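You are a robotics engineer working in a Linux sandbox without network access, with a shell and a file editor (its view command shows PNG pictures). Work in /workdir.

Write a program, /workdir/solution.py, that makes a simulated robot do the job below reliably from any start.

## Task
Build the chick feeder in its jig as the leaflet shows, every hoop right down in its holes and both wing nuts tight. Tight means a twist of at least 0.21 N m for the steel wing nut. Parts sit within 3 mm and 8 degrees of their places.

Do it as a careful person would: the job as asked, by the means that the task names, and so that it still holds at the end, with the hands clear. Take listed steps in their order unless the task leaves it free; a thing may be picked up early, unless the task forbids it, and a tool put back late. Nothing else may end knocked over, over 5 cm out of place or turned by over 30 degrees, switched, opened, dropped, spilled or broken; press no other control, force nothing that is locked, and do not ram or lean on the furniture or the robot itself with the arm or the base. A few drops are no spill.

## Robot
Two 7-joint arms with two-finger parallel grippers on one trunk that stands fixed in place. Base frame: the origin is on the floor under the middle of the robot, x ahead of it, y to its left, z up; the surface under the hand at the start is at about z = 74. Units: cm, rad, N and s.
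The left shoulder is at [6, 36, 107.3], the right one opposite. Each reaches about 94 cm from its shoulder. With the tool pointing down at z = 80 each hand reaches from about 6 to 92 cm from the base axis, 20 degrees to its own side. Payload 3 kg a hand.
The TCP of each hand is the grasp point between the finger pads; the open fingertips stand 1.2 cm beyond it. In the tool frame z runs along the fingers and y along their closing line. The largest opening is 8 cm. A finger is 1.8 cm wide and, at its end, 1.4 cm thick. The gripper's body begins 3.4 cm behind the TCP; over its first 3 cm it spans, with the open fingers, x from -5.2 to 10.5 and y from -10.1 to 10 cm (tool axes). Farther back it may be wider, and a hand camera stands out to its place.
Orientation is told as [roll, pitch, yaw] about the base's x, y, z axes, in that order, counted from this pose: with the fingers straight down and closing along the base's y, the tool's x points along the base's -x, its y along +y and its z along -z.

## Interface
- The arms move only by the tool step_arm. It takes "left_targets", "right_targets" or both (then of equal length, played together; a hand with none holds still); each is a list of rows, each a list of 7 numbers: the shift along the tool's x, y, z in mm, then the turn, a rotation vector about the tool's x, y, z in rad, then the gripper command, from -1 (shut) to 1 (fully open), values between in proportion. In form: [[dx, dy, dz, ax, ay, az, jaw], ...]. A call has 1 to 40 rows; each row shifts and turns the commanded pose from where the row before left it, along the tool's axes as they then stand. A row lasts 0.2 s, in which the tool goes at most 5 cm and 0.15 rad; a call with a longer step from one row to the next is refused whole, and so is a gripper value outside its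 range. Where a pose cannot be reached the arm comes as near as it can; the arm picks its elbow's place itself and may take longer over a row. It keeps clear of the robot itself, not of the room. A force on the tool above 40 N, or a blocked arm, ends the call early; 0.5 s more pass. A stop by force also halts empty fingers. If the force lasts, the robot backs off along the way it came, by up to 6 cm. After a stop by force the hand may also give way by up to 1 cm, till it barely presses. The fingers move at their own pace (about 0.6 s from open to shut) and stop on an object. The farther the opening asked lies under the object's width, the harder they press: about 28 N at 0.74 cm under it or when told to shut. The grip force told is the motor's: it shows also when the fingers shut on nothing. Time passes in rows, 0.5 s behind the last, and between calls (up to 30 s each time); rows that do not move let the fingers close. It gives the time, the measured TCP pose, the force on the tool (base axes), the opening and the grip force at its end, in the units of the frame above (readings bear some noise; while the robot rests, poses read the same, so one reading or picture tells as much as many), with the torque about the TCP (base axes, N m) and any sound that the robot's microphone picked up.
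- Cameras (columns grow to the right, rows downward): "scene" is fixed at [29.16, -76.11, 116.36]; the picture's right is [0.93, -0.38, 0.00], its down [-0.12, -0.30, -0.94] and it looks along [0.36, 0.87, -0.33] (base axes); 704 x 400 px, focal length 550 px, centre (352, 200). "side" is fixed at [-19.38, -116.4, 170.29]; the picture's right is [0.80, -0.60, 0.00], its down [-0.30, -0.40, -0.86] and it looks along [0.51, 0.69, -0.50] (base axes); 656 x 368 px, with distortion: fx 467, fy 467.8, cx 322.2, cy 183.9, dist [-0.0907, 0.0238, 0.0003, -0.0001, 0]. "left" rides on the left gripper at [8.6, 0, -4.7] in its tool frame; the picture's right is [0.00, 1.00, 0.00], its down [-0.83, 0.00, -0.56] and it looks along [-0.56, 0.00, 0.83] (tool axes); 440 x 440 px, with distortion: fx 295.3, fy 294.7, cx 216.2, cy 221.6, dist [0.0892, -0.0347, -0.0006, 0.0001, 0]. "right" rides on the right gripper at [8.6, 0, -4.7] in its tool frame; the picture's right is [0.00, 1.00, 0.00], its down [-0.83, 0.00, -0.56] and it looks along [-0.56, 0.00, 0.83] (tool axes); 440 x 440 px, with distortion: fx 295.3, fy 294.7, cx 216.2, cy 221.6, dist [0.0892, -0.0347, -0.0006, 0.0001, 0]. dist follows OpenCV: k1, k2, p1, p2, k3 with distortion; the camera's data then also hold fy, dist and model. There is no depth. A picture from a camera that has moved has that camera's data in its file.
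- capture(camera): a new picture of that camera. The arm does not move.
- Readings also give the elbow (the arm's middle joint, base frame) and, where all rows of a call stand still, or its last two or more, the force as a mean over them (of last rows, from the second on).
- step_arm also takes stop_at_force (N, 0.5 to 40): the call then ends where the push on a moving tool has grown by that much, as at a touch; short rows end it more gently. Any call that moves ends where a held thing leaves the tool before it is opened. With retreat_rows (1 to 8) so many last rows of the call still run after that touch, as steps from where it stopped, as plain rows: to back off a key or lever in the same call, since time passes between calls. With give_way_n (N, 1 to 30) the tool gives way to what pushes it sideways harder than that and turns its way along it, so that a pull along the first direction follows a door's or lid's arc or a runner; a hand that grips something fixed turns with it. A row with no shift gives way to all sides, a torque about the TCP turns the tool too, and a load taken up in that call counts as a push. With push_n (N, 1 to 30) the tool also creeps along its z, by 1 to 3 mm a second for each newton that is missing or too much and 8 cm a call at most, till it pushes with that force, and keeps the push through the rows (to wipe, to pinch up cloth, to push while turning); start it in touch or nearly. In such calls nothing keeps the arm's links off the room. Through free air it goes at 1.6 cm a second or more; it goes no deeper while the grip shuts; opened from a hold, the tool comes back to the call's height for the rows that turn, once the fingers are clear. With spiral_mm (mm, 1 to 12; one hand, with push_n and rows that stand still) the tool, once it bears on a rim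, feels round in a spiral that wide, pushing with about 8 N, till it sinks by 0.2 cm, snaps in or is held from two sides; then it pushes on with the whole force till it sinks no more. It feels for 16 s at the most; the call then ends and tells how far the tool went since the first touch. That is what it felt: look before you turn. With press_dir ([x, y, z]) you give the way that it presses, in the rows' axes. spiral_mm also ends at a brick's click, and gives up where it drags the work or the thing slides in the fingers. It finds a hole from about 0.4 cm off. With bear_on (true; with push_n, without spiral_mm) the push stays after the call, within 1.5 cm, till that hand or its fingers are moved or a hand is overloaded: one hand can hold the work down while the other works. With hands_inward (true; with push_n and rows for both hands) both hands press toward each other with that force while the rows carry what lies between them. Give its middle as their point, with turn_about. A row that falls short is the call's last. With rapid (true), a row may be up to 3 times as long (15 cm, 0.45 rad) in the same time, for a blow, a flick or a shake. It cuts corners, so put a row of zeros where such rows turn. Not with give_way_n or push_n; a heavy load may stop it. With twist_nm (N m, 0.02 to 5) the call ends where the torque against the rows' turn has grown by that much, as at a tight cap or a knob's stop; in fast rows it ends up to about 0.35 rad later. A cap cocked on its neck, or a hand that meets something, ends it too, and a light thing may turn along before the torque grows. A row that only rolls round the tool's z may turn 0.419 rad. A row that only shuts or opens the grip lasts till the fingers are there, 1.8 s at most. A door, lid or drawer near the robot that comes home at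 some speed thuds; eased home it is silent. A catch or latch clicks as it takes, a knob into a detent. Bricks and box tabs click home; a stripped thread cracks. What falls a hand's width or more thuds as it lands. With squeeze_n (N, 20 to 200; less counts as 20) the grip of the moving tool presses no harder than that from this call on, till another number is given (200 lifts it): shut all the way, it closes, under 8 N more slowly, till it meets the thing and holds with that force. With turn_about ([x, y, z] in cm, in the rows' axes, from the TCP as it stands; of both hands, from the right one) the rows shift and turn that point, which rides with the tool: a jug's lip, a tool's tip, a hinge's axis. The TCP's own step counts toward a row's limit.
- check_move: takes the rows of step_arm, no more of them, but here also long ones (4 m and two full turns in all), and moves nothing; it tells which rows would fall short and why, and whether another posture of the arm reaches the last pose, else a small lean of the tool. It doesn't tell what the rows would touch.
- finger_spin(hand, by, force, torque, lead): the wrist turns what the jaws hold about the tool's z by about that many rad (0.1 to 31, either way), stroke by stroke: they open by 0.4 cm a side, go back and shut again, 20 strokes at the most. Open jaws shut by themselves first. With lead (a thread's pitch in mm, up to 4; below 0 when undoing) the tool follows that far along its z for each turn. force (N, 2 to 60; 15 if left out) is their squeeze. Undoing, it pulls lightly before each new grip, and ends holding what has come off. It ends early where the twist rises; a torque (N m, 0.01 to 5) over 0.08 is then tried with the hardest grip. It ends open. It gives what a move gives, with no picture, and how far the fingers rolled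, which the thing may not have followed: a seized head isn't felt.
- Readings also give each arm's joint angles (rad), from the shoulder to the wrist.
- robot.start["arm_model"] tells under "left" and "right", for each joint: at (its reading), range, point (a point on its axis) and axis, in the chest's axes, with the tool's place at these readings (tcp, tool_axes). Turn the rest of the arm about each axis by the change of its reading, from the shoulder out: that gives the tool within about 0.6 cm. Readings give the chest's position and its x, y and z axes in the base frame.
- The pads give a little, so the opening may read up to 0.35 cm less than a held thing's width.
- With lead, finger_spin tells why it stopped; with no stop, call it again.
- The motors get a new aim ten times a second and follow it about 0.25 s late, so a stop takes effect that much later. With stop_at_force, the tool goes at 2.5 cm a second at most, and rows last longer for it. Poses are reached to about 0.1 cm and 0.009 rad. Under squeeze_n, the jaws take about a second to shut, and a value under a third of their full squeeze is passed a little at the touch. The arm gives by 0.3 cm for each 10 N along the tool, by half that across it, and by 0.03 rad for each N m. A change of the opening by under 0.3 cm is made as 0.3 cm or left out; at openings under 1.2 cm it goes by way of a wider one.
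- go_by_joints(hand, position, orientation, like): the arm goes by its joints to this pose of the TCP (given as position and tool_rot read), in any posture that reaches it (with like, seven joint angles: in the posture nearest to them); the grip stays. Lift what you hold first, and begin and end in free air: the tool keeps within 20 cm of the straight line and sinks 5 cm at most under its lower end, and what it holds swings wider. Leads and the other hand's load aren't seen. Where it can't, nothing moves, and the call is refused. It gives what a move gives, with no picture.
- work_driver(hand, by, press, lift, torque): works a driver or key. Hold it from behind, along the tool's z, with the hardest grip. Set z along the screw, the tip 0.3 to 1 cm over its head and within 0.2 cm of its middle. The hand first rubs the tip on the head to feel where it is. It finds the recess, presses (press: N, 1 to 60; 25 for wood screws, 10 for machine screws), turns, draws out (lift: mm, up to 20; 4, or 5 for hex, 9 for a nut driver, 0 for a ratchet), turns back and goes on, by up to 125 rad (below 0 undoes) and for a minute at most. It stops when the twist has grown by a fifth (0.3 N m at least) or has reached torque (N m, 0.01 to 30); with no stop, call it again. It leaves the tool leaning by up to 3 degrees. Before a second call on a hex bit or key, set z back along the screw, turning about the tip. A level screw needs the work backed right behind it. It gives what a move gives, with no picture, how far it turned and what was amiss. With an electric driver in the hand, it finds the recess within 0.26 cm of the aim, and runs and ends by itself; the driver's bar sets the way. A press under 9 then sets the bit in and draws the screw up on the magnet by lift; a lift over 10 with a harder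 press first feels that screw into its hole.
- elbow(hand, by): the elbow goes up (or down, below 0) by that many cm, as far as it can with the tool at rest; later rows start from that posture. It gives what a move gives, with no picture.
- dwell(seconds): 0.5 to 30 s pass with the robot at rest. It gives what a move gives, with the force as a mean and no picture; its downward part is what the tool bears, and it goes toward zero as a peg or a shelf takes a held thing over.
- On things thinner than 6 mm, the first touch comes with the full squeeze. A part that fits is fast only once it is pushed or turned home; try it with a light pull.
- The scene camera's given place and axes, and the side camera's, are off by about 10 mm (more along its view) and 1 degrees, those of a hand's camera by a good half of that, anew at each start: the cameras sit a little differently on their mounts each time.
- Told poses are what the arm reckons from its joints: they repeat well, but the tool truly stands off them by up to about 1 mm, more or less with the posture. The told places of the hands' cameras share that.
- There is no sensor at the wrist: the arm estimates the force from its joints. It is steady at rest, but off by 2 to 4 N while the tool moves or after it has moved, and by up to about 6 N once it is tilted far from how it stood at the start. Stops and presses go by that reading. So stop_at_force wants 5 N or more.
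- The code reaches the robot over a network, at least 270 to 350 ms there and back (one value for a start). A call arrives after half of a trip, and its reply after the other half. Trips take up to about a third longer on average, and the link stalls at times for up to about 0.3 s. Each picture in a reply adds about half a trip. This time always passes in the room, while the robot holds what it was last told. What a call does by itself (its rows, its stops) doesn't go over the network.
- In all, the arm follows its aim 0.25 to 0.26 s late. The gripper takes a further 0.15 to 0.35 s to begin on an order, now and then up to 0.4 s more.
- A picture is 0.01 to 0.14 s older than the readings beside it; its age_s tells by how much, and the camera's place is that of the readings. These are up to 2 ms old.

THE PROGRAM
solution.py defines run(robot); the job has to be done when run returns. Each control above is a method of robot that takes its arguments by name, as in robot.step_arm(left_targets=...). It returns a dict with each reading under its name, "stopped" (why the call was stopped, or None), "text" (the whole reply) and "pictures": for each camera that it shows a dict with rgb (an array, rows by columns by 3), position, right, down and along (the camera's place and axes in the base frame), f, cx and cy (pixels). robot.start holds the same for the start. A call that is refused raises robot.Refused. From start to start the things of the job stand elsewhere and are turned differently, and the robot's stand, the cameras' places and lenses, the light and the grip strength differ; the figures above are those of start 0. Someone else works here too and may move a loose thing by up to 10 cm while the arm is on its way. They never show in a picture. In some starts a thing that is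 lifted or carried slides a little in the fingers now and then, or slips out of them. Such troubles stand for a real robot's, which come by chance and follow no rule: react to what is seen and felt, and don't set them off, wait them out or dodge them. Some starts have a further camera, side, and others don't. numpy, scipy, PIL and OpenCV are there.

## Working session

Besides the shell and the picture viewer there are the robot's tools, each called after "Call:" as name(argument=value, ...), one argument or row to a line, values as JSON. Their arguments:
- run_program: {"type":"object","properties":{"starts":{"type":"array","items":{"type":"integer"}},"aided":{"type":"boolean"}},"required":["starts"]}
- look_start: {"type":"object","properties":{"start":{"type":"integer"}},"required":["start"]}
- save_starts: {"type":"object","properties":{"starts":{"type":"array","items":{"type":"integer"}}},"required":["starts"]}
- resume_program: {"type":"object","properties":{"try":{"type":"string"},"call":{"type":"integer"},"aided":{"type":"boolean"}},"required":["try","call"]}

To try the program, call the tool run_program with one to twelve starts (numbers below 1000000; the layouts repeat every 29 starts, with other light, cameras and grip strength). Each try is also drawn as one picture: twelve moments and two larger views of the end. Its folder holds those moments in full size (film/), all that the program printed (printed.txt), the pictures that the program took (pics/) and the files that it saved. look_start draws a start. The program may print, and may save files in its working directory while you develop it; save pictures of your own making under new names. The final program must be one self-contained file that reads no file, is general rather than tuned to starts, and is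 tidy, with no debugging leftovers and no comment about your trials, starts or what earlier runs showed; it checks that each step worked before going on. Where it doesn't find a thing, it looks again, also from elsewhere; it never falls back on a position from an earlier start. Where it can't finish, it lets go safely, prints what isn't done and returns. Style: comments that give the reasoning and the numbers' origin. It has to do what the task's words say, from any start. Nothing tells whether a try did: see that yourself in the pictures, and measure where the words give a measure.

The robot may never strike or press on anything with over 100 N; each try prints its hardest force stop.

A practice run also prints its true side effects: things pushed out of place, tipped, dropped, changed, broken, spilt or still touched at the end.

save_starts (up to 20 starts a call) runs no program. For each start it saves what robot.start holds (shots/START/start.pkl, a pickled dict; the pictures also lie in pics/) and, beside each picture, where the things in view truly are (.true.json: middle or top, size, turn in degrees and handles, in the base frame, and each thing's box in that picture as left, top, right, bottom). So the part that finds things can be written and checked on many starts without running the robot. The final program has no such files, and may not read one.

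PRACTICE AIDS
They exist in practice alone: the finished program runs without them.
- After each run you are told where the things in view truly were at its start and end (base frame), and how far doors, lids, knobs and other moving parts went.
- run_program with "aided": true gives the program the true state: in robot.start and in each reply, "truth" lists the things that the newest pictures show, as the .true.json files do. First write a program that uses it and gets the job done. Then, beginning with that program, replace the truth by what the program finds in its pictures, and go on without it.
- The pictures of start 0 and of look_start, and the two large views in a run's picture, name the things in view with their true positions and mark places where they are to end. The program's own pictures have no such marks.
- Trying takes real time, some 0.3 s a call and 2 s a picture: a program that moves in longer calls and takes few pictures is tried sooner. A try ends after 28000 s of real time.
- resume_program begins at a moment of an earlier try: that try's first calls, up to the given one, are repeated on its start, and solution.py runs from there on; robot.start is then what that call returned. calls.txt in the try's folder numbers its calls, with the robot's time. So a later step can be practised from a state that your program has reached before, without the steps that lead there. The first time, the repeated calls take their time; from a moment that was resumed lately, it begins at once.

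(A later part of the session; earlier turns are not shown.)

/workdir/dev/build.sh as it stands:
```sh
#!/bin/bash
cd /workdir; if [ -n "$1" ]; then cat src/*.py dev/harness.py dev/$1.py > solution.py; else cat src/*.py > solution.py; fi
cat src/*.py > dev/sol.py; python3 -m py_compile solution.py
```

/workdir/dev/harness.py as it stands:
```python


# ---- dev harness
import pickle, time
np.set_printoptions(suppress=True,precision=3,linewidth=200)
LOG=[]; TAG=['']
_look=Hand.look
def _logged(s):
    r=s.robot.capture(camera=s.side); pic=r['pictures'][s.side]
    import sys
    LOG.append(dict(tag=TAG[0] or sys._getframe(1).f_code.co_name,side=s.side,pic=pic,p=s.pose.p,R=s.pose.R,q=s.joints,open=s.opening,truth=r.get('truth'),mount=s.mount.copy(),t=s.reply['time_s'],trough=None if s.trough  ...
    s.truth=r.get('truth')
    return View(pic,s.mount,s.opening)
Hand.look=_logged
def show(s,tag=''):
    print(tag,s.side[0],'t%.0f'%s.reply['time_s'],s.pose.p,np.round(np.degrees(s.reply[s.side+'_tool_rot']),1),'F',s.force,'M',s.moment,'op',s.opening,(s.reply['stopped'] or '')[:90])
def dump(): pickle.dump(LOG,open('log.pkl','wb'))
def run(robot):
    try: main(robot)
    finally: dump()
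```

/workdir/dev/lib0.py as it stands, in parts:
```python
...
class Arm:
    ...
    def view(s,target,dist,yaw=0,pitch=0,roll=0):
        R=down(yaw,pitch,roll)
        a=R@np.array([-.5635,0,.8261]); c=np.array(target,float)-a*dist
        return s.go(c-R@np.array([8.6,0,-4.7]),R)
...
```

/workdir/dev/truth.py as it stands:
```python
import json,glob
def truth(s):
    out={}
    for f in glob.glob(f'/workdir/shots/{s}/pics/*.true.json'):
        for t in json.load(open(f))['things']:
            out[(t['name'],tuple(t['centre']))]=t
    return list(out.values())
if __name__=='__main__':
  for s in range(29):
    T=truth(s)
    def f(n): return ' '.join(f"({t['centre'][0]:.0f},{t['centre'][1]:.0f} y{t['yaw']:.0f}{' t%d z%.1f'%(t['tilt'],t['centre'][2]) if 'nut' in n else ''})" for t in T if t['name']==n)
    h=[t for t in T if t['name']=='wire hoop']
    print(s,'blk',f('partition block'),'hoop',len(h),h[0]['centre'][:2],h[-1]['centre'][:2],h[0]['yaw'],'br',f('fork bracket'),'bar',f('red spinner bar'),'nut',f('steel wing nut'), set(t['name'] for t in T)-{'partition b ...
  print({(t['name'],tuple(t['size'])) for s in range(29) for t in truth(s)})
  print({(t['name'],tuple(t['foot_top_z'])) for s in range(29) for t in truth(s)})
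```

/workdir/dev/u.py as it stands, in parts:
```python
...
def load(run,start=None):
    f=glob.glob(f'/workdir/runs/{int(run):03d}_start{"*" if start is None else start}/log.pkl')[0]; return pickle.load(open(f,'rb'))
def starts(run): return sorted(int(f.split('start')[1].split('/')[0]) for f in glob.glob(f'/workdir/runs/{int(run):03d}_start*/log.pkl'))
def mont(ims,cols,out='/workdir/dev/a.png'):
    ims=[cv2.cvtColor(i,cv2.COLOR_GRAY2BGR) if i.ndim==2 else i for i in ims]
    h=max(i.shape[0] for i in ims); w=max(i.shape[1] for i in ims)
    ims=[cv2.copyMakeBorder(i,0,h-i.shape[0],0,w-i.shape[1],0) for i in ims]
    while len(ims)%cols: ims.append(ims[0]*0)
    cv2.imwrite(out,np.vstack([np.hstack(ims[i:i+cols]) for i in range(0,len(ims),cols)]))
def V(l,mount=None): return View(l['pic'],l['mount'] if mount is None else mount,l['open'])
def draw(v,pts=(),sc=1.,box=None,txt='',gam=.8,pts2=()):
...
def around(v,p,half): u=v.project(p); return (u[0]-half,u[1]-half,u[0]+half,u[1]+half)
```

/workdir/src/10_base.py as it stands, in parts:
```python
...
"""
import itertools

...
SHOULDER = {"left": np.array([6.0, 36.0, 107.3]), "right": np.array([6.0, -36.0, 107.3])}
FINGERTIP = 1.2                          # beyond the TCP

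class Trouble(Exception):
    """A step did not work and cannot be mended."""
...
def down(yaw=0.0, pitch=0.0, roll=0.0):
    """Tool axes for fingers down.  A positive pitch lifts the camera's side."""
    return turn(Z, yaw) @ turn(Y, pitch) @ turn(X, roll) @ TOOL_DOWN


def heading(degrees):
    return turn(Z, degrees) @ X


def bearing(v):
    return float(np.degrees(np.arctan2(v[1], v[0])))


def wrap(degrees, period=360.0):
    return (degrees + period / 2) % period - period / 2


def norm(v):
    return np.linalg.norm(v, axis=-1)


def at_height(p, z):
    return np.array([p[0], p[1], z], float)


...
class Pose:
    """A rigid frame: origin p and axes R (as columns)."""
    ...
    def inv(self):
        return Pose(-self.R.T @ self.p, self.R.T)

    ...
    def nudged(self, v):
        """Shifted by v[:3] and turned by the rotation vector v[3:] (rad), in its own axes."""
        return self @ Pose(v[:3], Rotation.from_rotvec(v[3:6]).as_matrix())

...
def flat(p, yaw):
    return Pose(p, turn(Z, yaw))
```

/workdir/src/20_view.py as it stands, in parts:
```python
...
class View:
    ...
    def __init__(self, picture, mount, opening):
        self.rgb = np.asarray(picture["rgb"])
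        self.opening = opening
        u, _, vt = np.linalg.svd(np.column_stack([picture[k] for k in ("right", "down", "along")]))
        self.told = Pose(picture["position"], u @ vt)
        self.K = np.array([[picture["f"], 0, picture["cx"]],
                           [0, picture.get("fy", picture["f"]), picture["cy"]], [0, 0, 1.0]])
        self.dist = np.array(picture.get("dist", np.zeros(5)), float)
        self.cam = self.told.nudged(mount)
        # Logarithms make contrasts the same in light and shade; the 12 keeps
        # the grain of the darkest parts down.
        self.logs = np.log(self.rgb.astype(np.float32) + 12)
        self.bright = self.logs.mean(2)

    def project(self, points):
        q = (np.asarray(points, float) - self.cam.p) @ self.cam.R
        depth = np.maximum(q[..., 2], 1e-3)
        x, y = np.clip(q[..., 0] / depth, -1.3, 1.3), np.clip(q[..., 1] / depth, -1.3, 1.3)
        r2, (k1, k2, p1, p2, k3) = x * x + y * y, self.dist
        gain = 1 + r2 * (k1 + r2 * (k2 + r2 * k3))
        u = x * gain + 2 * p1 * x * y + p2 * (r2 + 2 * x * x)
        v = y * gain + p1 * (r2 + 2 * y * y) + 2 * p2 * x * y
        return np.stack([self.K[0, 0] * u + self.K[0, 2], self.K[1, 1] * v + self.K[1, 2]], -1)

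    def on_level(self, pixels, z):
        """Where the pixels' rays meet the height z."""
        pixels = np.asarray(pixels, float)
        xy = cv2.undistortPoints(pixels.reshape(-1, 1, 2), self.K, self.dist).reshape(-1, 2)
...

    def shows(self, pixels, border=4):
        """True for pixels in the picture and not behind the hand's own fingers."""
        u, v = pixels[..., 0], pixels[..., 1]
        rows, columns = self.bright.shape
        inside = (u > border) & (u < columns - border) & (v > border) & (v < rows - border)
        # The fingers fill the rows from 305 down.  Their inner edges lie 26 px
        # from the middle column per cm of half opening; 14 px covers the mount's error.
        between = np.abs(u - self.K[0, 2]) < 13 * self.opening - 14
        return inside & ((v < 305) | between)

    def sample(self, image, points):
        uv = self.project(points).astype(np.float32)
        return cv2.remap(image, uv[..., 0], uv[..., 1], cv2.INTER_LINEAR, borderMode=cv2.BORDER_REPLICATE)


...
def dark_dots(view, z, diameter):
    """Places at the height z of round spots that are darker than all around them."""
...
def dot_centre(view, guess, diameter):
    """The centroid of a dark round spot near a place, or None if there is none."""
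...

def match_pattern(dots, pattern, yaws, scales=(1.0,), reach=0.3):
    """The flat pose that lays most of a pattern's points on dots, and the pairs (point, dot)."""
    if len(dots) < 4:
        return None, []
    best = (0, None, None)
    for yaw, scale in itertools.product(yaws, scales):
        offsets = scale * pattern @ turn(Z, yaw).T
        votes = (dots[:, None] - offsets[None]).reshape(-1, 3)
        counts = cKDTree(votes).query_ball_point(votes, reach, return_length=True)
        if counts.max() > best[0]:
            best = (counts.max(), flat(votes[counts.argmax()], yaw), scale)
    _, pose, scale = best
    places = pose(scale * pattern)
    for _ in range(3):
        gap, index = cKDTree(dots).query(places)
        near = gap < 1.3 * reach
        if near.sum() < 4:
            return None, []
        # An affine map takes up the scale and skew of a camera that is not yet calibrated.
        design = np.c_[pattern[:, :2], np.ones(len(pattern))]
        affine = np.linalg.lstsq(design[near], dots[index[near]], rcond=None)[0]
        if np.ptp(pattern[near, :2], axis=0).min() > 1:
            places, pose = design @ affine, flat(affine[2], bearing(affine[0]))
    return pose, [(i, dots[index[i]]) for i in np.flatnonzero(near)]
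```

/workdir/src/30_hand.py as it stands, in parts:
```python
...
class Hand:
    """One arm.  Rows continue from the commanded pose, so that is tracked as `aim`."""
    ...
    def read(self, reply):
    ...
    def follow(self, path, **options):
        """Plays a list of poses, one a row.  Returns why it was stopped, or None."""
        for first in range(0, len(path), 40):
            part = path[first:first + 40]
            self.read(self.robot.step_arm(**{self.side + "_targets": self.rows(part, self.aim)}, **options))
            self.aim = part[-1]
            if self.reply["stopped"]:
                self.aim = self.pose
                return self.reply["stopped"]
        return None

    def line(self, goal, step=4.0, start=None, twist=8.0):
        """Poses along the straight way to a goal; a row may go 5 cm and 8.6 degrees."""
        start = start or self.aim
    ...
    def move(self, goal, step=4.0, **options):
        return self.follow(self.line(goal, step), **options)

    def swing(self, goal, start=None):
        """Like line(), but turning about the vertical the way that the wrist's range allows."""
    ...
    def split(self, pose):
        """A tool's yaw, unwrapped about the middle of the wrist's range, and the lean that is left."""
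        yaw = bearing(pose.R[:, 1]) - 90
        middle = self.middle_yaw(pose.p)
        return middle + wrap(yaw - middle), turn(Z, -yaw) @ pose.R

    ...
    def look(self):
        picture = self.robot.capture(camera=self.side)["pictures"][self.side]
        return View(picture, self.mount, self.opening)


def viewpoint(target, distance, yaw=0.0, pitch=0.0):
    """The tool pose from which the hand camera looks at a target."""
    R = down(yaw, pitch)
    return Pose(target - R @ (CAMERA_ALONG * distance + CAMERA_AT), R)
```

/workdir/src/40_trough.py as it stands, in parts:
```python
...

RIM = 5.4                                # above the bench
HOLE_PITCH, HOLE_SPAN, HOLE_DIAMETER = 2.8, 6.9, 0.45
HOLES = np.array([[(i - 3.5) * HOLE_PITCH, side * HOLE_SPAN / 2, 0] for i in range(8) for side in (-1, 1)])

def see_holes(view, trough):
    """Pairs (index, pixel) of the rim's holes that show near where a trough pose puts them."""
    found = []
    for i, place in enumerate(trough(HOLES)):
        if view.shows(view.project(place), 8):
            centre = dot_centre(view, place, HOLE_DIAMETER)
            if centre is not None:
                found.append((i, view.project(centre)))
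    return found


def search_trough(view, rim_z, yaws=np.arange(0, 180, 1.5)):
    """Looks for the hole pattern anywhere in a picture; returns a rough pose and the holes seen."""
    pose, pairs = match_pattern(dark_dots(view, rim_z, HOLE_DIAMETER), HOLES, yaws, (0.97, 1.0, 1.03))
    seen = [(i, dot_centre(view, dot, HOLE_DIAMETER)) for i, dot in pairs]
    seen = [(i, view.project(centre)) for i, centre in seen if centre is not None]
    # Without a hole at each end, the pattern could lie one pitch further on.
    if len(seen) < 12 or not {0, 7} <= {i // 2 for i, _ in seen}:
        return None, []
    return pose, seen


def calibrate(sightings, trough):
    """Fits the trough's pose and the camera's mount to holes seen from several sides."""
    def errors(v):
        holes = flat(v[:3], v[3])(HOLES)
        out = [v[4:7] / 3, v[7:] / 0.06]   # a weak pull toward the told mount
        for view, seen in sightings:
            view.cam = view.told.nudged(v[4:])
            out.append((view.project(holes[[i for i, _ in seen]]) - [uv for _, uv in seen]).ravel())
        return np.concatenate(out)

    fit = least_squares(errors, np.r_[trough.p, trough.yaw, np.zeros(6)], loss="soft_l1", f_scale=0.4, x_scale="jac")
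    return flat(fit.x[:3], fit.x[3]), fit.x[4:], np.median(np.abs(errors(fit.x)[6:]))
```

View /workdir/dev/a.png

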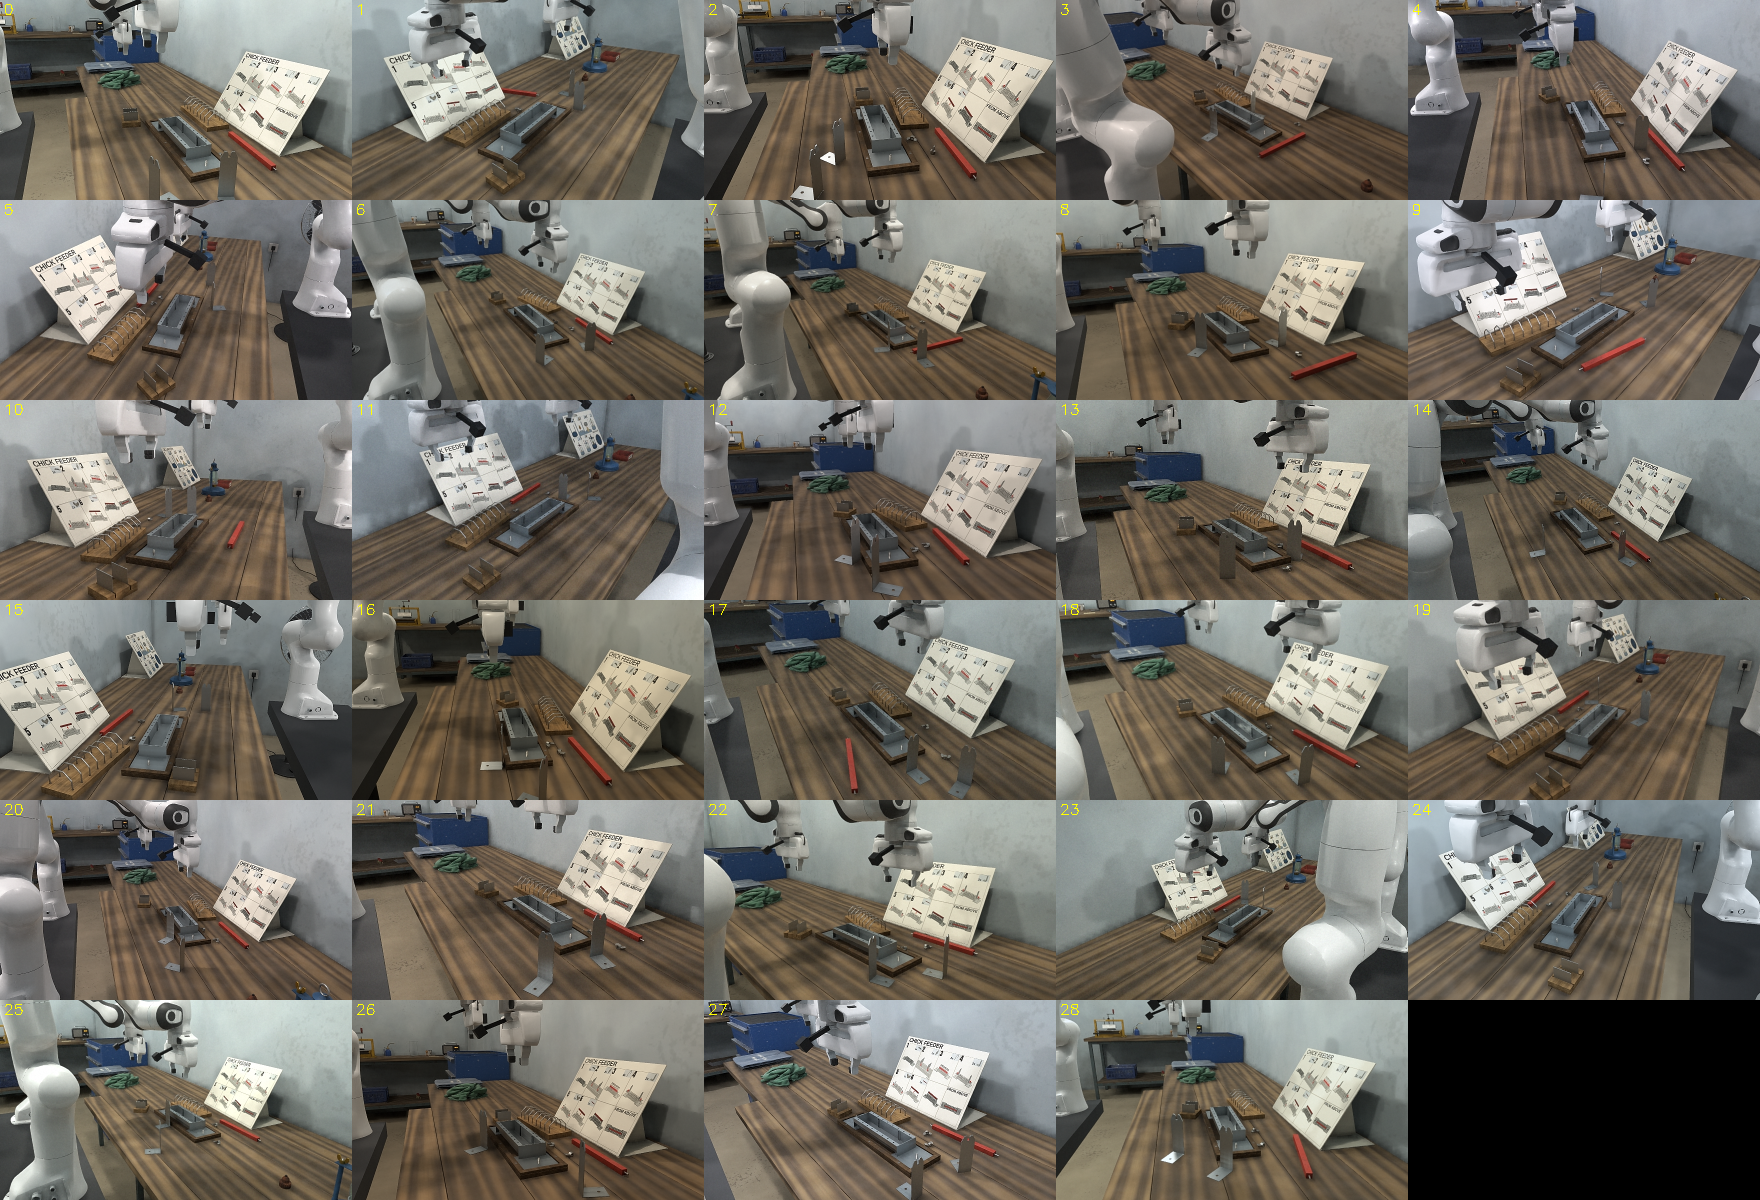

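```bash
cd /workdir && python3 - <<'E'
import re
s=open('src/20_view.py').read()
i=s.index('def match_pattern')
open('src/20_view.py','w').write(s[:i].rstrip()+'\n\n')
s=open('src/40_trough.py').read()
a=s.index('def search_trough'); b=s.index('def calibrate')
new='''def search_trough(view, rim_z):
    """Looks for the hole pattern anywhere in a picture; returns a rough pose and the holes seen."""
    dots = dark_dots(view, rim_z, HOLE_DIAMETER)
    if len(dots) < 13:
        return None, []
    tree, design, best = cKDTree(dots), np.c_[HOLES[:, :2], np.ones(16)], (13, None, None, None)
    # Any two dots may be the end holes of a row.  The camera is not calibrated yet,
    # so the scale may be 10 % off, and an affine map takes up the skew.
    for a, b in np.argwhere(np.abs(norm(dots[:, None] - dots[None]) / (7 * HOLE_PITCH) - 1) < 0.1):
        along = (dots[b] - dots[a]) / (7 * HOLE_PITCH)
        places = dots[a] + (HOLES - HOLES[0])[:, :2] @ [along, np.cross(Z, along)]
        for reach in (0.7, 0.35, 0.25):
            gap, index = tree.query(places)
            near = gap < reach
            if near.sum() < 11:
                break
            affine = np.linalg.lstsq(design[near], dots[index[near]], rcond=None)[0]
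            places = design @ affine
        else:
            score = np.sum(1 - gap[near])
            if score > best[0] and np.sum(near[:2]) and np.sum(near[-2:]):
                best = (score, affine, near, index)
    _, affine, near, index = best
    if affine is None:
        return None, []
    order = np.arange(16) if affine[0, 1] > 0 else np.arange(16)[::-1]
    seen = [(order[i], dot_centre(view, dots[index[i]], HOLE_DIAMETER)) for i in np.flatnonzero(near)]
    return flat(affine[2], bearing(affine[0]) % 180), [(i, view.project(c)) for i, c in seen if c is not None]


'''
open('src/40_trough.py','w').write(s[:a]+new+s[b:])
E
dev/build.sh; cat > dev/t.py <<'E'
from u import *
import time
ims=[]
for s in starts(10):
    L=load(10,s)
    for side in ('right','left'):
        C=[l for l in L if l['side']==side and l['tag'] in('cal','find')]
        S=[];n=[];t0=time.time()
        for l in C:
            v=V(l,np.zeros(6)); T,seen=search_trough(v,79.4); n.append(len(seen))
            if seen: S.append((v,seen)); T0=T
        T,m,e=calibrate(S,T0)
        S=[(V(l,m),) for l in C]; S=[(v,see_holes(v,T)) for v, in S]
        T,m,e=calibrate(S,T)
        print(s,side[0],n,[len(x[1]) for x in S],T.p,round(T.yaw,2),m[:3],np.degrees(m[3:]),round(e,2),round(time.time()-t0,1))
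        l=[l for l in L if l['side']==side and l['tag']=='fingers'][0]; v=V(l,m); P=Pose(l['p'],l['R'])
        ims.append(draw(v,P([[.9,0,1.2],[.9,0,.3],[.9,0,-.6],[-.9,0,1.2],[.9,.5,1.2],[.9,-.5,1.2]]),3,around(v,P([.9,0,.3]),50),f'{s}{side[0]}',gam=.5))
mont(ims,6)
E
cd dev; python3 t.py
```

```text
0 r [16, 15, 16, 16, 16, 16, 16] [16, 15, 16, 16, 15, 16, 16] [63.967 -1.984 79.326] 89.97 [0.26  0.068 1.681] [ 0.249 -0.412  0.445] 0.14 1.0
0 l [16, 16, 16, 16, 16, 16] [16, 16, 16, 16, 16, 16] [64.08  -1.943 79.454] 89.71 [0.426 0.37  0.258] [ 0.041  0.138 -0.141] 0.07 1.1
3 r [16, 16, 16, 16, 16, 16, 16] [16, 16, 16, 16, 16, 16, 16] [64.01  -7.018 79.351] 89.86 [-0.212 -0.208 -0.409] [-0.858 -0.006  0.602] 0.16 1.2
3 l [16, 16, 16, 16, 16, 16] [16, 16, 16, 16, 16, 16] [63.983 -6.997 79.317] 90.28 [0.147 0.052 1.061] [-0.39  -0.065 -0.885] 0.11 0.9
8 r [16, 16, 16, 16, 16, 16, 16] [16, 16, 16, 16, 16, 16, 16] [64.007 -2.054 79.339] 90.22 [-0.021  0.751  0.468] [-0.086  0.071  0.718] 0.13 1.1
8 l [16, 16, 16, 16, 16, 16] [16, 16, 16, 16, 16, 16] [63.983 -2.033 79.399] 89.61 [-0.396  0.19  -1.156] [ 0.036 -0.274  0.151] 0.08 1.0
9 r [16, 16, 16, 16, 16, 16, 16] [16, 16, 16, 16, 16, 16, 16] [58.968 -6.911 79.225] 89.58 [ 0.495  0.331 -1.068] [ 0.236  0.193 -0.221] 0.11 1.2
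9 l [16, 16, 16, 16, 16, 16] [16, 16, 16, 16, 16, 16] [58.949 -7.02  79.41 ] 90.18 [-0.137 -0.239  0.851] [-0.382 -0.089 -0.159] 0.1 1.0
14 r [16, 16, 16, 16, 16, 16, 16] [16, 16, 16, 16, 16, 16, 16] [63.978  3.07  79.352] 90.06 [-0.309 -0.169  0.388] [-0.267 -0.07  -0.181] 0.08 1.2
14 l [16, 16, 16, 16, 16, 16] [16, 16, 16, 16, 16, 16] [64.011  3.006 79.305] 89.56 [-0.347  0.089  0.495] [-0.159  0.055  0.424] 0.09 1.1
27 r [16, 16, 16, 16, 16, 16, 16] [16, 16, 16, 16, 16, 16, 16] [ 63.936 -17.013  79.291] 89.99 [ 0.599 -0.295  0.699] [ 0.129 -0.084 -0.043] 0.11 1.2
27 l [16, 16, 16, 16, 16, 16] [16, 16, 16, 16, 16, 16] [ 63.865 -17.043  79.281] 89.54 [ 0.976  0.01  -0.325] [-0.184  0.083  0.36 ] 0.07 1.1
```

View /workdir/dev/a.png

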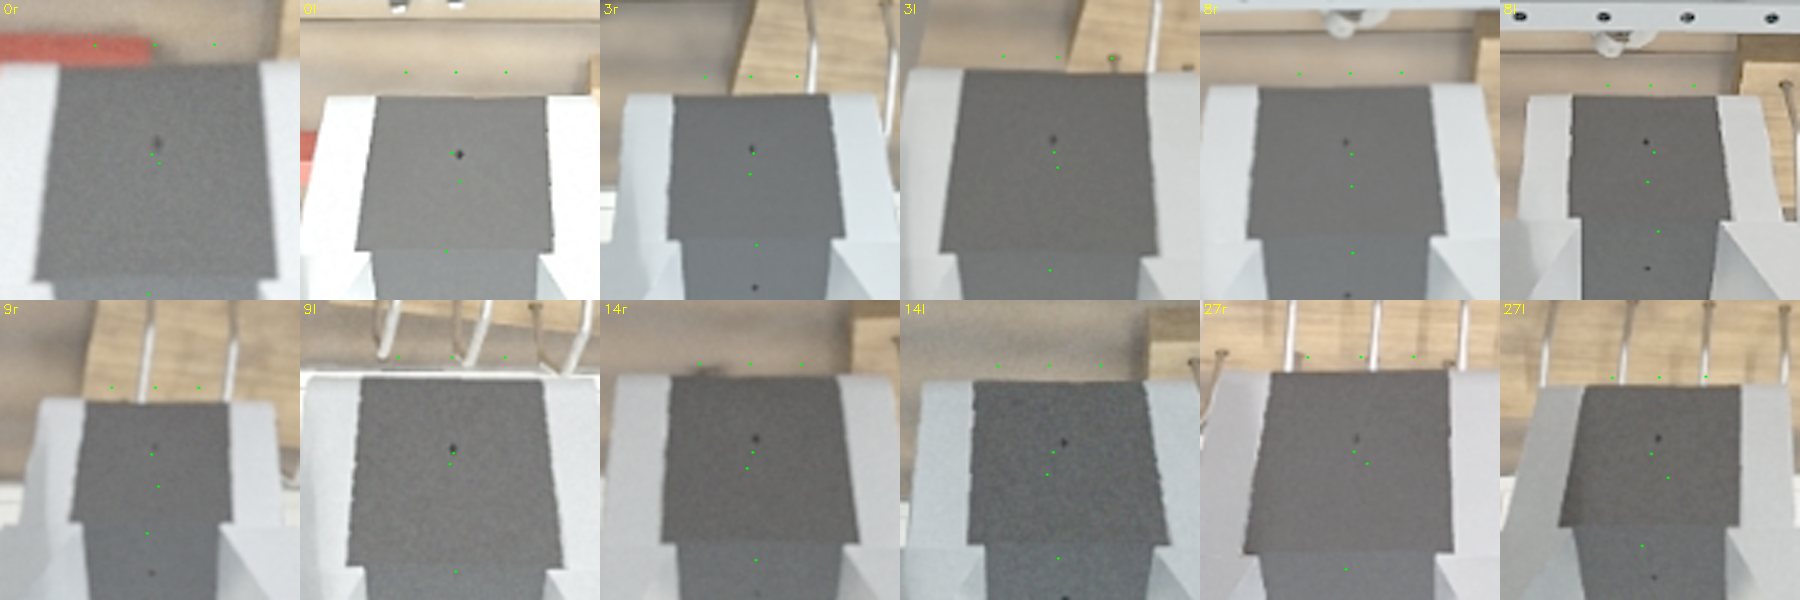

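```bash
cd /workdir/dev && cat > t.py <<'E'
from u import *
ims=[];M={}
for s in starts(10):
    L=load(10,s)
    for side in ('right','left'):
        C=[l for l in L if l['side']==side and l['tag'] in('cal','find')]
        S=[]
        for l in C:
            v=V(l,np.zeros(6)); T,seen=search_trough(v,79.4)
            if seen: S.append((v,seen)); T0=T
        T,m,e=calibrate(S,T0); M[s,side]=(m,T.p,T.yaw)
        if s in (0,9,27):
          for k in (0,1):
            l=[l for l in L if l['side']==side and l['tag']=='fingers'][k]; v=V(l,m); P=Pose(l['p'],l['R'])
            y,z=np.meshgrid(np.arange(-150,151)*.015+(l['open']/2 if k else 0),np.arange(-150,151)*-.015)
            im=v.sample(v.rgb,P(np.stack([0*y+.9,y,z],-1)))[:,:,::-1]; im=(255*(im/255.)**.55).astype(np.uint8).copy()
            for a in np.arange(-2,2.1,.5):
                for b in np.arange(-2,2.1,.5): cv2.circle(im,(int(round(150+a/.015)),int(round(150-b/.015))),1,(0,0,255) if a==0 or b==0 else (0,255,0),-1)
            cv2.putText(im,f"{s}{side[0]} {l['open']}",(3,13),0,.45,(0,255,255),1)
            ims.append(im)
pickle.dump(M,open('m10.pkl','wb'))
mont(ims[::2]+ims[1::2],6)
E
python3 t.py
```

```text
(no output)
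```

View /workdir/dev/a.png

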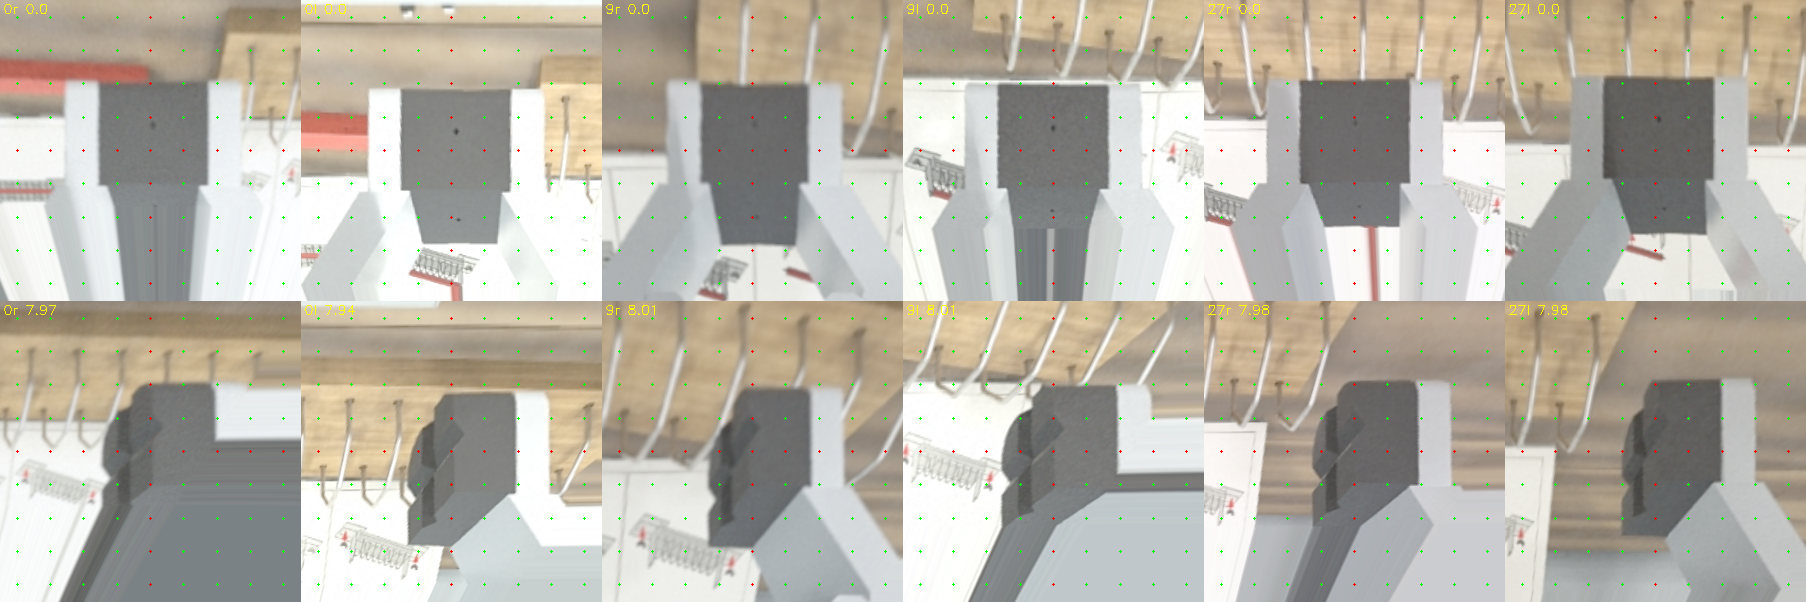

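```bash
cd /workdir
cat > src/25_edges.py <<'E'

# ------------------------------------------------- fitting outlines to pictures

class Outline:
    """A part's edges as rows of: point, direction, the normals of the two faces that meet, radius.

    A radius marks the axis of a wire or pin, which shows as a pair of edges.
    """

    def __init__(self, *parts):
        self.rows = np.vstack([part.rows if isinstance(part, Outline) else part for part in parts])
        self.points, self.radius = self.rows[:, :3], self.rows[:, 12]

    def placed(self, pose):
        turned = (self.rows[:, :12].reshape(-1, 4, 3) @ pose.R.T).reshape(-1, 12)
        turned[:, :3] += pose.p
        return Outline(np.c_[turned, self.radius])

    def where(self, keep):
        return Outline(self.rows[keep])


def edge(a, b, faces=((0, 0, 0), (0, 0, 0)), radius=0.0, spacing=0.25):
    a, b = np.array(a, float), np.array(b, float)
    n = max(1, int(round(norm(b - a) / spacing)))
    points = a + (b - a) * (np.arange(n)[:, None] + 0.5) / n
    return Outline(np.c_[points, np.tile(np.r_[(b - a) / norm(b - a), faces[0], faces[1], radius], (n, 1))])


def prism(corners, through, spacing=0.25, ribs=True):
    """The outline of a flat polygon drawn out along a vector."""
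    corners, through = np.array(corners, float), np.array(through, float)
    ahead, cap = np.roll(corners, -1, axis=0), through / norm(through)
    sides = np.cross(ahead - corners, cap) * np.sign(np.cross(corners, ahead).sum(0) @ cap)
    sides /= norm(sides)[:, None]
    edges = []
    for i, (a, b) in enumerate(zip(corners, ahead)):
        edges += [edge(a, b, (sides[i], -cap), 0, spacing), edge(a + through, b + through, (sides[i], cap), 0, spacing)]
        if ribs:
            edges.append(edge(a, a + through, (sides[i - 1], sides[i]), 0, spacing))
    return Outline(*edges)


def cuboid(low, high, spacing=0.25):
    (x0, y0, z0), (x1, y1, z1) = low, high
    return prism([[x0, y0, z0], [x1, y0, z0], [x1, y1, z0], [x0, y1, z0]], (z1 - z0) * Z, spacing)


def hidden(points, eye, boxes):
    """True for points that lie behind one of some boxes (pose, low corner, high corner)."""
    covered = np.zeros(len(points), bool)
    for pose, low, high in boxes:
        start, end = pose.inv()(eye), pose.inv()(points)
        way = np.where(np.abs(end - start) < 1e-9, 1e-9, end - start)
        t0, t1 = (np.add(low, 0.02) - start) / way, (np.subtract(high, 0.02) - start) / way
        enter, leave = np.minimum(t0, t1).max(1), np.maximum(t0, t1).min(1)
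        covered |= (enter < leave) & (enter < 1 - 0.05 / norm(way)) & (leave > 0)
    return covered


def edge_profiles(view, outline, reach, boxes=(), anywhere=False):
    """Edge strength across a placed outline's visible points, in half pixels up to a reach.

    Returns the points' indices, their pixels, the normals there, the offsets and the strengths.
    """
    points, along, to_eye = outline.points, outline.rows[:, 3:6], view.cam.p - outline.points
    facing = np.maximum((outline.rows[:, 6:9] * to_eye).sum(1), (outline.rows[:, 9:12] * to_eye).sum(1))
    pixels = view.project(points)
    tangent = view.project(points + 0.02 * along) - pixels
    scale = view.K[0, 0] / np.maximum(-to_eye @ view.cam.R[:, 2], 1)
    # An edge that runs toward the camera is only a spot in the picture.
    good = (facing >= 0) & (norm(tangent) > 0.004 * scale) & view.shows(pixels, fingers=not anywhere)
    good[good] = ~hidden(points[good], view.cam.p, boxes)
    index = np.flatnonzero(good)
    offsets = np.arange(-2 * reach, 2 * reach + 1) / 2
    if not len(index):
        return index, pixels[index], pixels[index], offsets, np.zeros((0, len(offsets)))
    pixels, tangent = pixels[index], tangent[index] / norm(tangent[index])[:, None]
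    normal = tangent[:, ::-1] * [1, -1]
    across = np.cross(along[index], to_eye[index])
    across *= (outline.radius[index] / norm(across))[:, None]
    width = np.abs(((view.project(points[index] + across) - pixels) * normal).sum(1))

    def strength(shift):
        uv = (pixels[:, None] + (offsets + shift[:, None])[..., None] * normal[:, None]).astype(np.float32)
        gx, gy = (cv2.remap(g, uv[..., 0], uv[..., 1], cv2.INTER_LINEAR) for g in view.gradients)
        return np.maximum(norm(gx * normal[:, None, :1] + gy * normal[:, None, 1:])
                          - 0.7 * norm(gx * tangent[:, None, :1] + gy * tangent[:, None, 1:]), 0)

    strengths = np.sqrt(strength(-width) * strength(width)) if width.any() else strength(width)
    return index, pixels, normal, offsets, strengths


def match_edges(view, outline, reach, boxes=(), anywhere=False):
    """For a placed outline's points: indices, the nearest clear edge's pixel, normal, and weight."""
    index, pixels, normal, offsets, strengths = edge_profiles(view, outline, reach, boxes, anywhere)
    left, middle, right = strengths[:, :-2], strengths[:, 1:-1], strengths[:, 2:]
    # Saturated, so that a highlight does not outweigh the true edge beside it.
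    merit = np.tanh(middle / 0.12) * np.exp(-(offsets[1:-1] / reach) ** 2) * ((middle >= left) & (middle > right))
    rows, best = np.arange(len(index)), merit.argmax(1)
    a, b, c = left[rows, best], middle[rows, best], right[rows, best]
    shift = offsets[1:-1][best] + 0.25 * (a - c) / np.minimum(a - 2 * b + c, -1e-9)
    weight = np.where((merit[rows, best] > 0) & (b > 0.015), np.tanh(b / 0.06), 0)
    return index, pixels + np.clip(shift, -reach, reach)[:, None] * normal, normal, weight


def support(views, outline, boxes=()):
    """The share of a placed outline's visible points that lie on an edge, and their number."""
    hits = np.concatenate([np.tanh(edge_profiles(view, outline, 1, boxes)[4].max(1) / 0.06) for view in views])
    return (float(hits.mean()) if len(hits) else 0.0), len(hits)


def fit_outline(views, outline, place, spread, reaches=(6, 4, 2, 2), boxes=lambda pose: ()):
    """Lays an outline on the pictures' edges.

    place(v) is the pose for the free values v, which start at zero; spread tells how
    far each may well be off.  Returns the pose and the support that it finds.
    """
    v = np.zeros(len(spread))
    for reach in reaches:
        pose = place(v)
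        matches = [match_edges(view, outline.placed(pose), reach, boxes(pose)) for view in views]

        def errors(v):
            points = place(v)(outline.points)
            return np.concatenate([((view.project(points[index]) - pixels) * normal).sum(1) * np.sqrt(weight)
                                   for view, (index, pixels, normal, weight) in zip(views, matches)])

        for _ in range(4):
            error = errors(v)
            slopes = np.column_stack([(errors(v + 1e-3 * step) - error) / 1e-3 for step in np.diag(spread)])
            trust = 1 / (1 + (error / (0.25 * reach)) ** 2)
            v = v - spread * np.linalg.solve((slopes.T * trust) @ slopes + np.eye(len(v)),
                                             (slopes.T * trust) @ error + v / spread)
    pose = place(v)
    return pose, support(views, outline.placed(pose), boxes(pose))[0]


def sliding(pose):
    """For fit_outline: a thing that stands on a level and may lie shifted and turned."""
    return lambda v: flat(pose.p + [v[0], v[1], 0], v[2]) @ Pose([0, 0, 0], pose.R)

E
python3 - <<'E'
s=open('src/20_view.py').read()
s=s.replace('''        self.bright = self.logs.mean(2)
''','''        self.bright = self.logs.mean(2)

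    @functools.cached_property
    def gradients(self):
        """The change per pixel, across and down, of brightness and of two hues, as shares of the brightness."""
        red, green, blue = cv2.split(self.rgb.astype(np.float32))
        light = (red + green + blue) / 3
        level = cv2.GaussianBlur(light, (0, 0), 2.0) + 12
        # Shadows and grain change the brightness alone, so the hues count more.
        hues = [(one - other) / (cv2.GaussianBlur(light, (0, 0), 0.7) + 12) for one, other in ((red, blue), (red, green))]
        hues = cv2.GaussianBlur(np.dstack(hues), (0, 0), 0.9)
        light = cv2.GaussianBlur(light, (0, 0), 0.6)
        return [np.dstack([cv2.Sobel(light, -1, i, j) / level, cv2.Sobel(hues, -1, i, j) * np.float32([1.5, 0.7])]) / 8
                for i, j in ((1, 0), (0, 1))]
''')
s=s.replace('def shows(self, pixels, border=4):','def shows(self, pixels, border=4, fingers=True):').replace('return inside & ((v < 305) | between)','return inside & ((v < 305) | between | (not fingers))')
open('src/20_view.py','w').write(s)
s=open('src/10_base.py').read()
s=s.replace('import itertools','import functools\nimport itertools')
open('src/10_base.py','w').write(s)
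E
dev/build.sh; cd dev; cat > t.py <<'E'
from u import *
M=pickle.load(open('m10.pkl','rb'))
O=[edge([.9,.81,-.35],[.9,.81,.85],spacing=.1),edge([.9,-.81,-.35],[.9,-.81,.85],spacing=.1),edge([.9,-.65,1.0],[.9,.65,1.0],spacing=.1),edge([.9,-.65,-.5],[.9,.65,-.5],spacing=.1)]
for s in starts(10):
    L=load(10,s)
    for side in ('right','left'):
        l=[l for l in L if l['side']==side and l['tag']=='fingers'][0]; v=V(l,M[s,side][0]); P=Pose(l['p'],l['R'])
        out=[]
        for o,k in zip(O,(1,1,2,2)):
            idx,px,n,w=match_edges(v,o.placed(P),6,anywhere=True)
            xy=cv2.undistortPoints(px.reshape(-1,1,2),v.K,v.dist).reshape(-1,2); rays=np.c_[xy,np.ones(len(xy))]@v.cam.R.T@P.R; c=P.inv()(v.cam.p)
            q=c+rays*((.9-c[0])/rays[:,0])[:,None]
            out+=[np.median(q[:,k]),np.std(q[:,k]),w.mean()]
        print(s,side[0],np.round(out,3),'mid %.3f half %.3f'%((out[0]+out[3])/2,(out[0]-out[3])/2))
E
python3 t.py
```

```text
0 r [ 0.863  0.002  1.    -0.775  0.004  1.     1.02   0.014  0.974 -0.5    0.007  0.528] mid 0.044 half 0.819
0 l [ 0.888  0.004  1.    -0.759  0.003  1.     0.904  0.007  0.998 -0.581  0.005  0.497] mid 0.064 half 0.824
3 r [ 0.821  0.004  1.    -0.823  0.006  1.     0.977  0.01   0.999 -0.539  0.004  0.47 ] mid -0.001 half 0.822
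3 l [ 0.811  0.006  1.    -0.847  0.004  1.     1.059  0.01   1.    -0.476  0.006  0.468] mid -0.018 half 0.829
8 r [ 0.765  0.004  1.    -0.874  0.005  1.     1.046  0.009  0.999 -0.453  0.011  0.405] mid -0.054 half 0.819
8 l [ 0.748  0.005  1.    -0.908  0.005  1.     1.051  0.008  1.    -0.455  0.02   0.357] mid -0.080 half 0.828
9 r [ 0.838  0.005  1.    -0.771  0.006  1.     0.987  0.013  1.    -0.472  0.019  0.368] mid 0.033 half 0.804
9 l [ 0.823  0.005  1.    -0.836  0.005  1.     0.989  0.005  1.    -0.55   0.006  0.349] mid -0.006 half 0.829
14 r [ 0.856  0.003  1.    -0.784  0.006  1.     1.067  0.004  0.978 -0.456  0.007  0.578] mid 0.036 half 0.820
14 l [ 0.899  0.002  1.    -0.725  0.005  1.     1.017  0.011  1.    -0.486  0.01   0.584] mid 0.087 half 0.812
27 r [ 0.827  0.005  1.    -0.817  0.006  1.     1.057  0.006  0.999 -0.472  0.008  0.588] mid 0.005 half 0.822
27 l [ 0.879  0.003  1.    -0.782  0.003  1.     1.095  0.007  1.    -0.41   0.007  0.588] mid 0.048 half 0.830
```

```bash
cd /workdir && python3 - <<'E'
s=open('src/40_trough.py').read()
s=s[:s.index('def calibrate')]
s=s.replace('RIM = 5.4  ','RIM = 5.35 ')
s+='''def fit_mount(sightings, trough, pads=None):
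    """Fits the trough's pose and the camera's mount to holes seen from several sides.

    pads: a picture, the pads' edge points in it and what match_edges found for them.
    """
    def errors(v):
        holes = flat(v[:3], v[3])(HOLES)
        out = [v[4:7] / 3, v[7:] / 0.06]   # a weak pull toward the told mount
        for view, seen in sightings:
            view.cam = view.told.nudged(v[4:])
            out.append((view.project(holes[[i for i, _ in seen]]) - [uv for _, uv in seen]).ravel())
        if pads:
            view, points, (index, pixels, normal, weight) = pads
            out.append(2 * weight * ((view.project(points[index]) - pixels) * normal).sum(1))
        return np.concatenate(out)

    fit = least_squares(errors, np.r_[trough.p, trough.yaw, np.zeros(6)], loss="soft_l1", f_scale=0.4, x_scale="jac")
    return flat(fit.x[:3], fit.x[3]), fit.x[4:], np.median(np.abs(errors(fit.x)[6:]))


def find_trough(hand):
    """A rough pose, from pictures taken ever farther from the middle of the bench."""
    for x, y in ((62, -7), (62, 8), (62, -22), (50, -7), (70, -7), (55, 22), (55, -36)):
        hand.follow(hand.swing(viewpoint(np.array([x, y, BENCH + RIM]), 33, 0, 15)))
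        trough, _ = search_trough(hand.look(), BENCH + RIM)
        if trough is not None:
            return trough
    raise Trouble("the trough was not found")


def calibrate(hand, trough):
    """Finds the hand camera's true mount, which may be 1.5 cm and a degree off the told one."""
    hand.jaw = 0.0
    shots = []
    # Turns tell where the camera sits, shifts how it is turned: along, distance, yaw, pitch.
    for along, distance, yaw, pitch in ((0, 24, -70, 10), (0, 21, 0, 15), (9, 22, 0, 12), (-9, 22, 0, 12),
                                        (0, 28, 25, 0), (0, 24, 80, 15), (0, 25, 140, 20)):
        hand.follow(hand.swing(viewpoint(trough([along, 0, 0]), distance, -hand.sign * yaw, pitch)))
        shots.append((hand.look(), hand.pose))
    found = [(view, *search_trough(view, trough.p[2])) for view, _ in shots]
    found = [(view, pose, seen) for view, pose, seen in found if seen]
    if len(found) < 3:
        raise Trouble("the trough's holes do not show well enough to calibrate on")
    trough, mount, _ = fit_mount([(view, seen) for view, _, seen in found], found[0][1])
    for reach in (7, 3):
        for view, _ in shots:
            view.cam = view.told.nudged(mount)
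        sightings = [(view, see_holes(view, trough)) for view, _ in shots]
        sightings = [(view, seen) for view, seen in sightings if seen]
        # The shut pads tie the camera to the true fingers, whatever the joints tell.
        view, tool = next((view, tool) for view, tool in shots[1:] if view in dict(sightings))
        pads = SHUT_PADS.placed(tool)
        trough, mount, error = fit_mount(sightings, trough, (view, pads.points, match_edges(view, pads, reach, anywhere=True)))
    if error > 0.5:
        raise Trouble("the camera's calibration does not fit")
    hand.trough, hand.mount = trough, mount
    return error

'''
s=s.replace('''

def see_holes''','''
# The dark side of the two shut pads, in the tool frame.
SHUT_PADS = Outline(*(edge([0.9, y, -0.35], [0.9, y, 0.85], spacing=0.1) for y in (-0.821, 0.821)),
                    *(edge([0.9, -0.65, z], [0.9, 0.65, z], spacing=0.1) for z in (1.022, -0.488)))


def see_holes''',1)
open('src/40_trough.py','w').write(s)
s=open('src/10_base.py').read()
s=s.replace('FINGERTIP = 1.2 ','BENCH = 74.0                             # as told; the trough\'s measured height refines it\nFINGERTIP = 1.2 ')
open('src/10_base.py','w').write(s)
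s=open('src/30_hand.py').read()
s=s.replace('''            if self.reply["stopped"]:
                self.aim = self.pose
                return self.reply["stopped"]
''','''            if self.reply["stopped"]:
                self.aim = self.pose
                return self.reply["stopped"]
            if "fell short" in self.reply["text"] or norm(self.pose.p - self.aim.p) > 1.0:
                self.aim = self.pose
                return "out of reach"
''')
open('src/30_hand.py','w').write(s)
E
cat > dev/e7.py <<'E'
def things(h,name): return [t for t in TR if t['name']==name]
def main(robot):
    global TR
    TR=robot.start['truth']; TR=TR['things'] if isinstance(TR,dict) else TR
    H={s:Hand(robot,s) for s in ('left','right')}
    def park(h): h.follow(h.swing(Pose([38,45*h.sign,104],down())))
    T=None
    def see(h,tag,p,d,yaw,pitch):
        TAG[0]=tag; g=viewpoint(np.array(p,float),d,yaw,pitch); st=h.follow(h.swing(g))
        if st or norm(h.pose.p-g.p)>.2: print(tag,st,norm(h.pose.p-g.p),h.reply['text'][:300])
        h.look(); TAG[0]=''
        global TR
        for t in h.truth or []:
            if not any(u['name']==t['name'] and u['centre']==t['centre'] for u in TR): TR.append(t)
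    for side,other in (('right','left'),('left','right')):
        h=H[side]; park(H[other])
        h.move(Pose(at_height(h.aim.p,max(h.aim.p[2],100)),h.aim.R))
        if T is None: T=find_trough(h)
        e=calibrate(h,T); T=h.trough; print(side,T.p,T.yaw,h.mount,e)
        h.jaw=8
        for x,y,pitch in ((46,32,22),(72,32,10),(46,5,22),(70,5,8)): see(h,'survey',[x,y*h.sign,74],40,0,pitch)
        if side=='right':
            for y in (5,-10,-28): see(h,'leaf',[84,y,80],36,0,-5)
            for b in things(h,'fork bracket'):
                for dy in (0,50): see(h,'br',at_height(b['centre'],81),21,wrap(b['yaw']+dy,180)+(0),5)
            b=things(h,'red spinner bar')[0]
            for k in (-1,1): see(h,'bar',at_height(b['centre'],75)+k*11*heading(b['yaw']),27,0,10)
        else:
            for yaw in (0,-50,-180): see(h,'guide',T([5.6,0,-1]),15,yaw,10)
            see(h,'guide',T([5.6,0,-1]),15,-90,25)
            b=things(h,'partition block')[0]
            for dy in (0,45,90): see(h,'part',at_height(b['centre'],78),16,wrap(b['yaw']+dy+45,180)-45,10)
            b=things(h,'wire hoop'); c=np.mean([x['centre'] for x in b],0)
            for dy in (-6,6): see(h,'rack',c+[-2,dy,0],20,0,5)
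            see(h,'rack',c+[0,6,0],22,-60,10)
            h.follow(h.swing(Pose(at_height(h.aim.p,100),h.aim.R)))
    pickle.dump(TR,open('truth.pkl','wb'))
E
dev/build.sh e7; grep -h -i -m3 "short" runs/010_start27/printed.txt runs/010_start27/calls.txt | head
```

```text
(no output)
```

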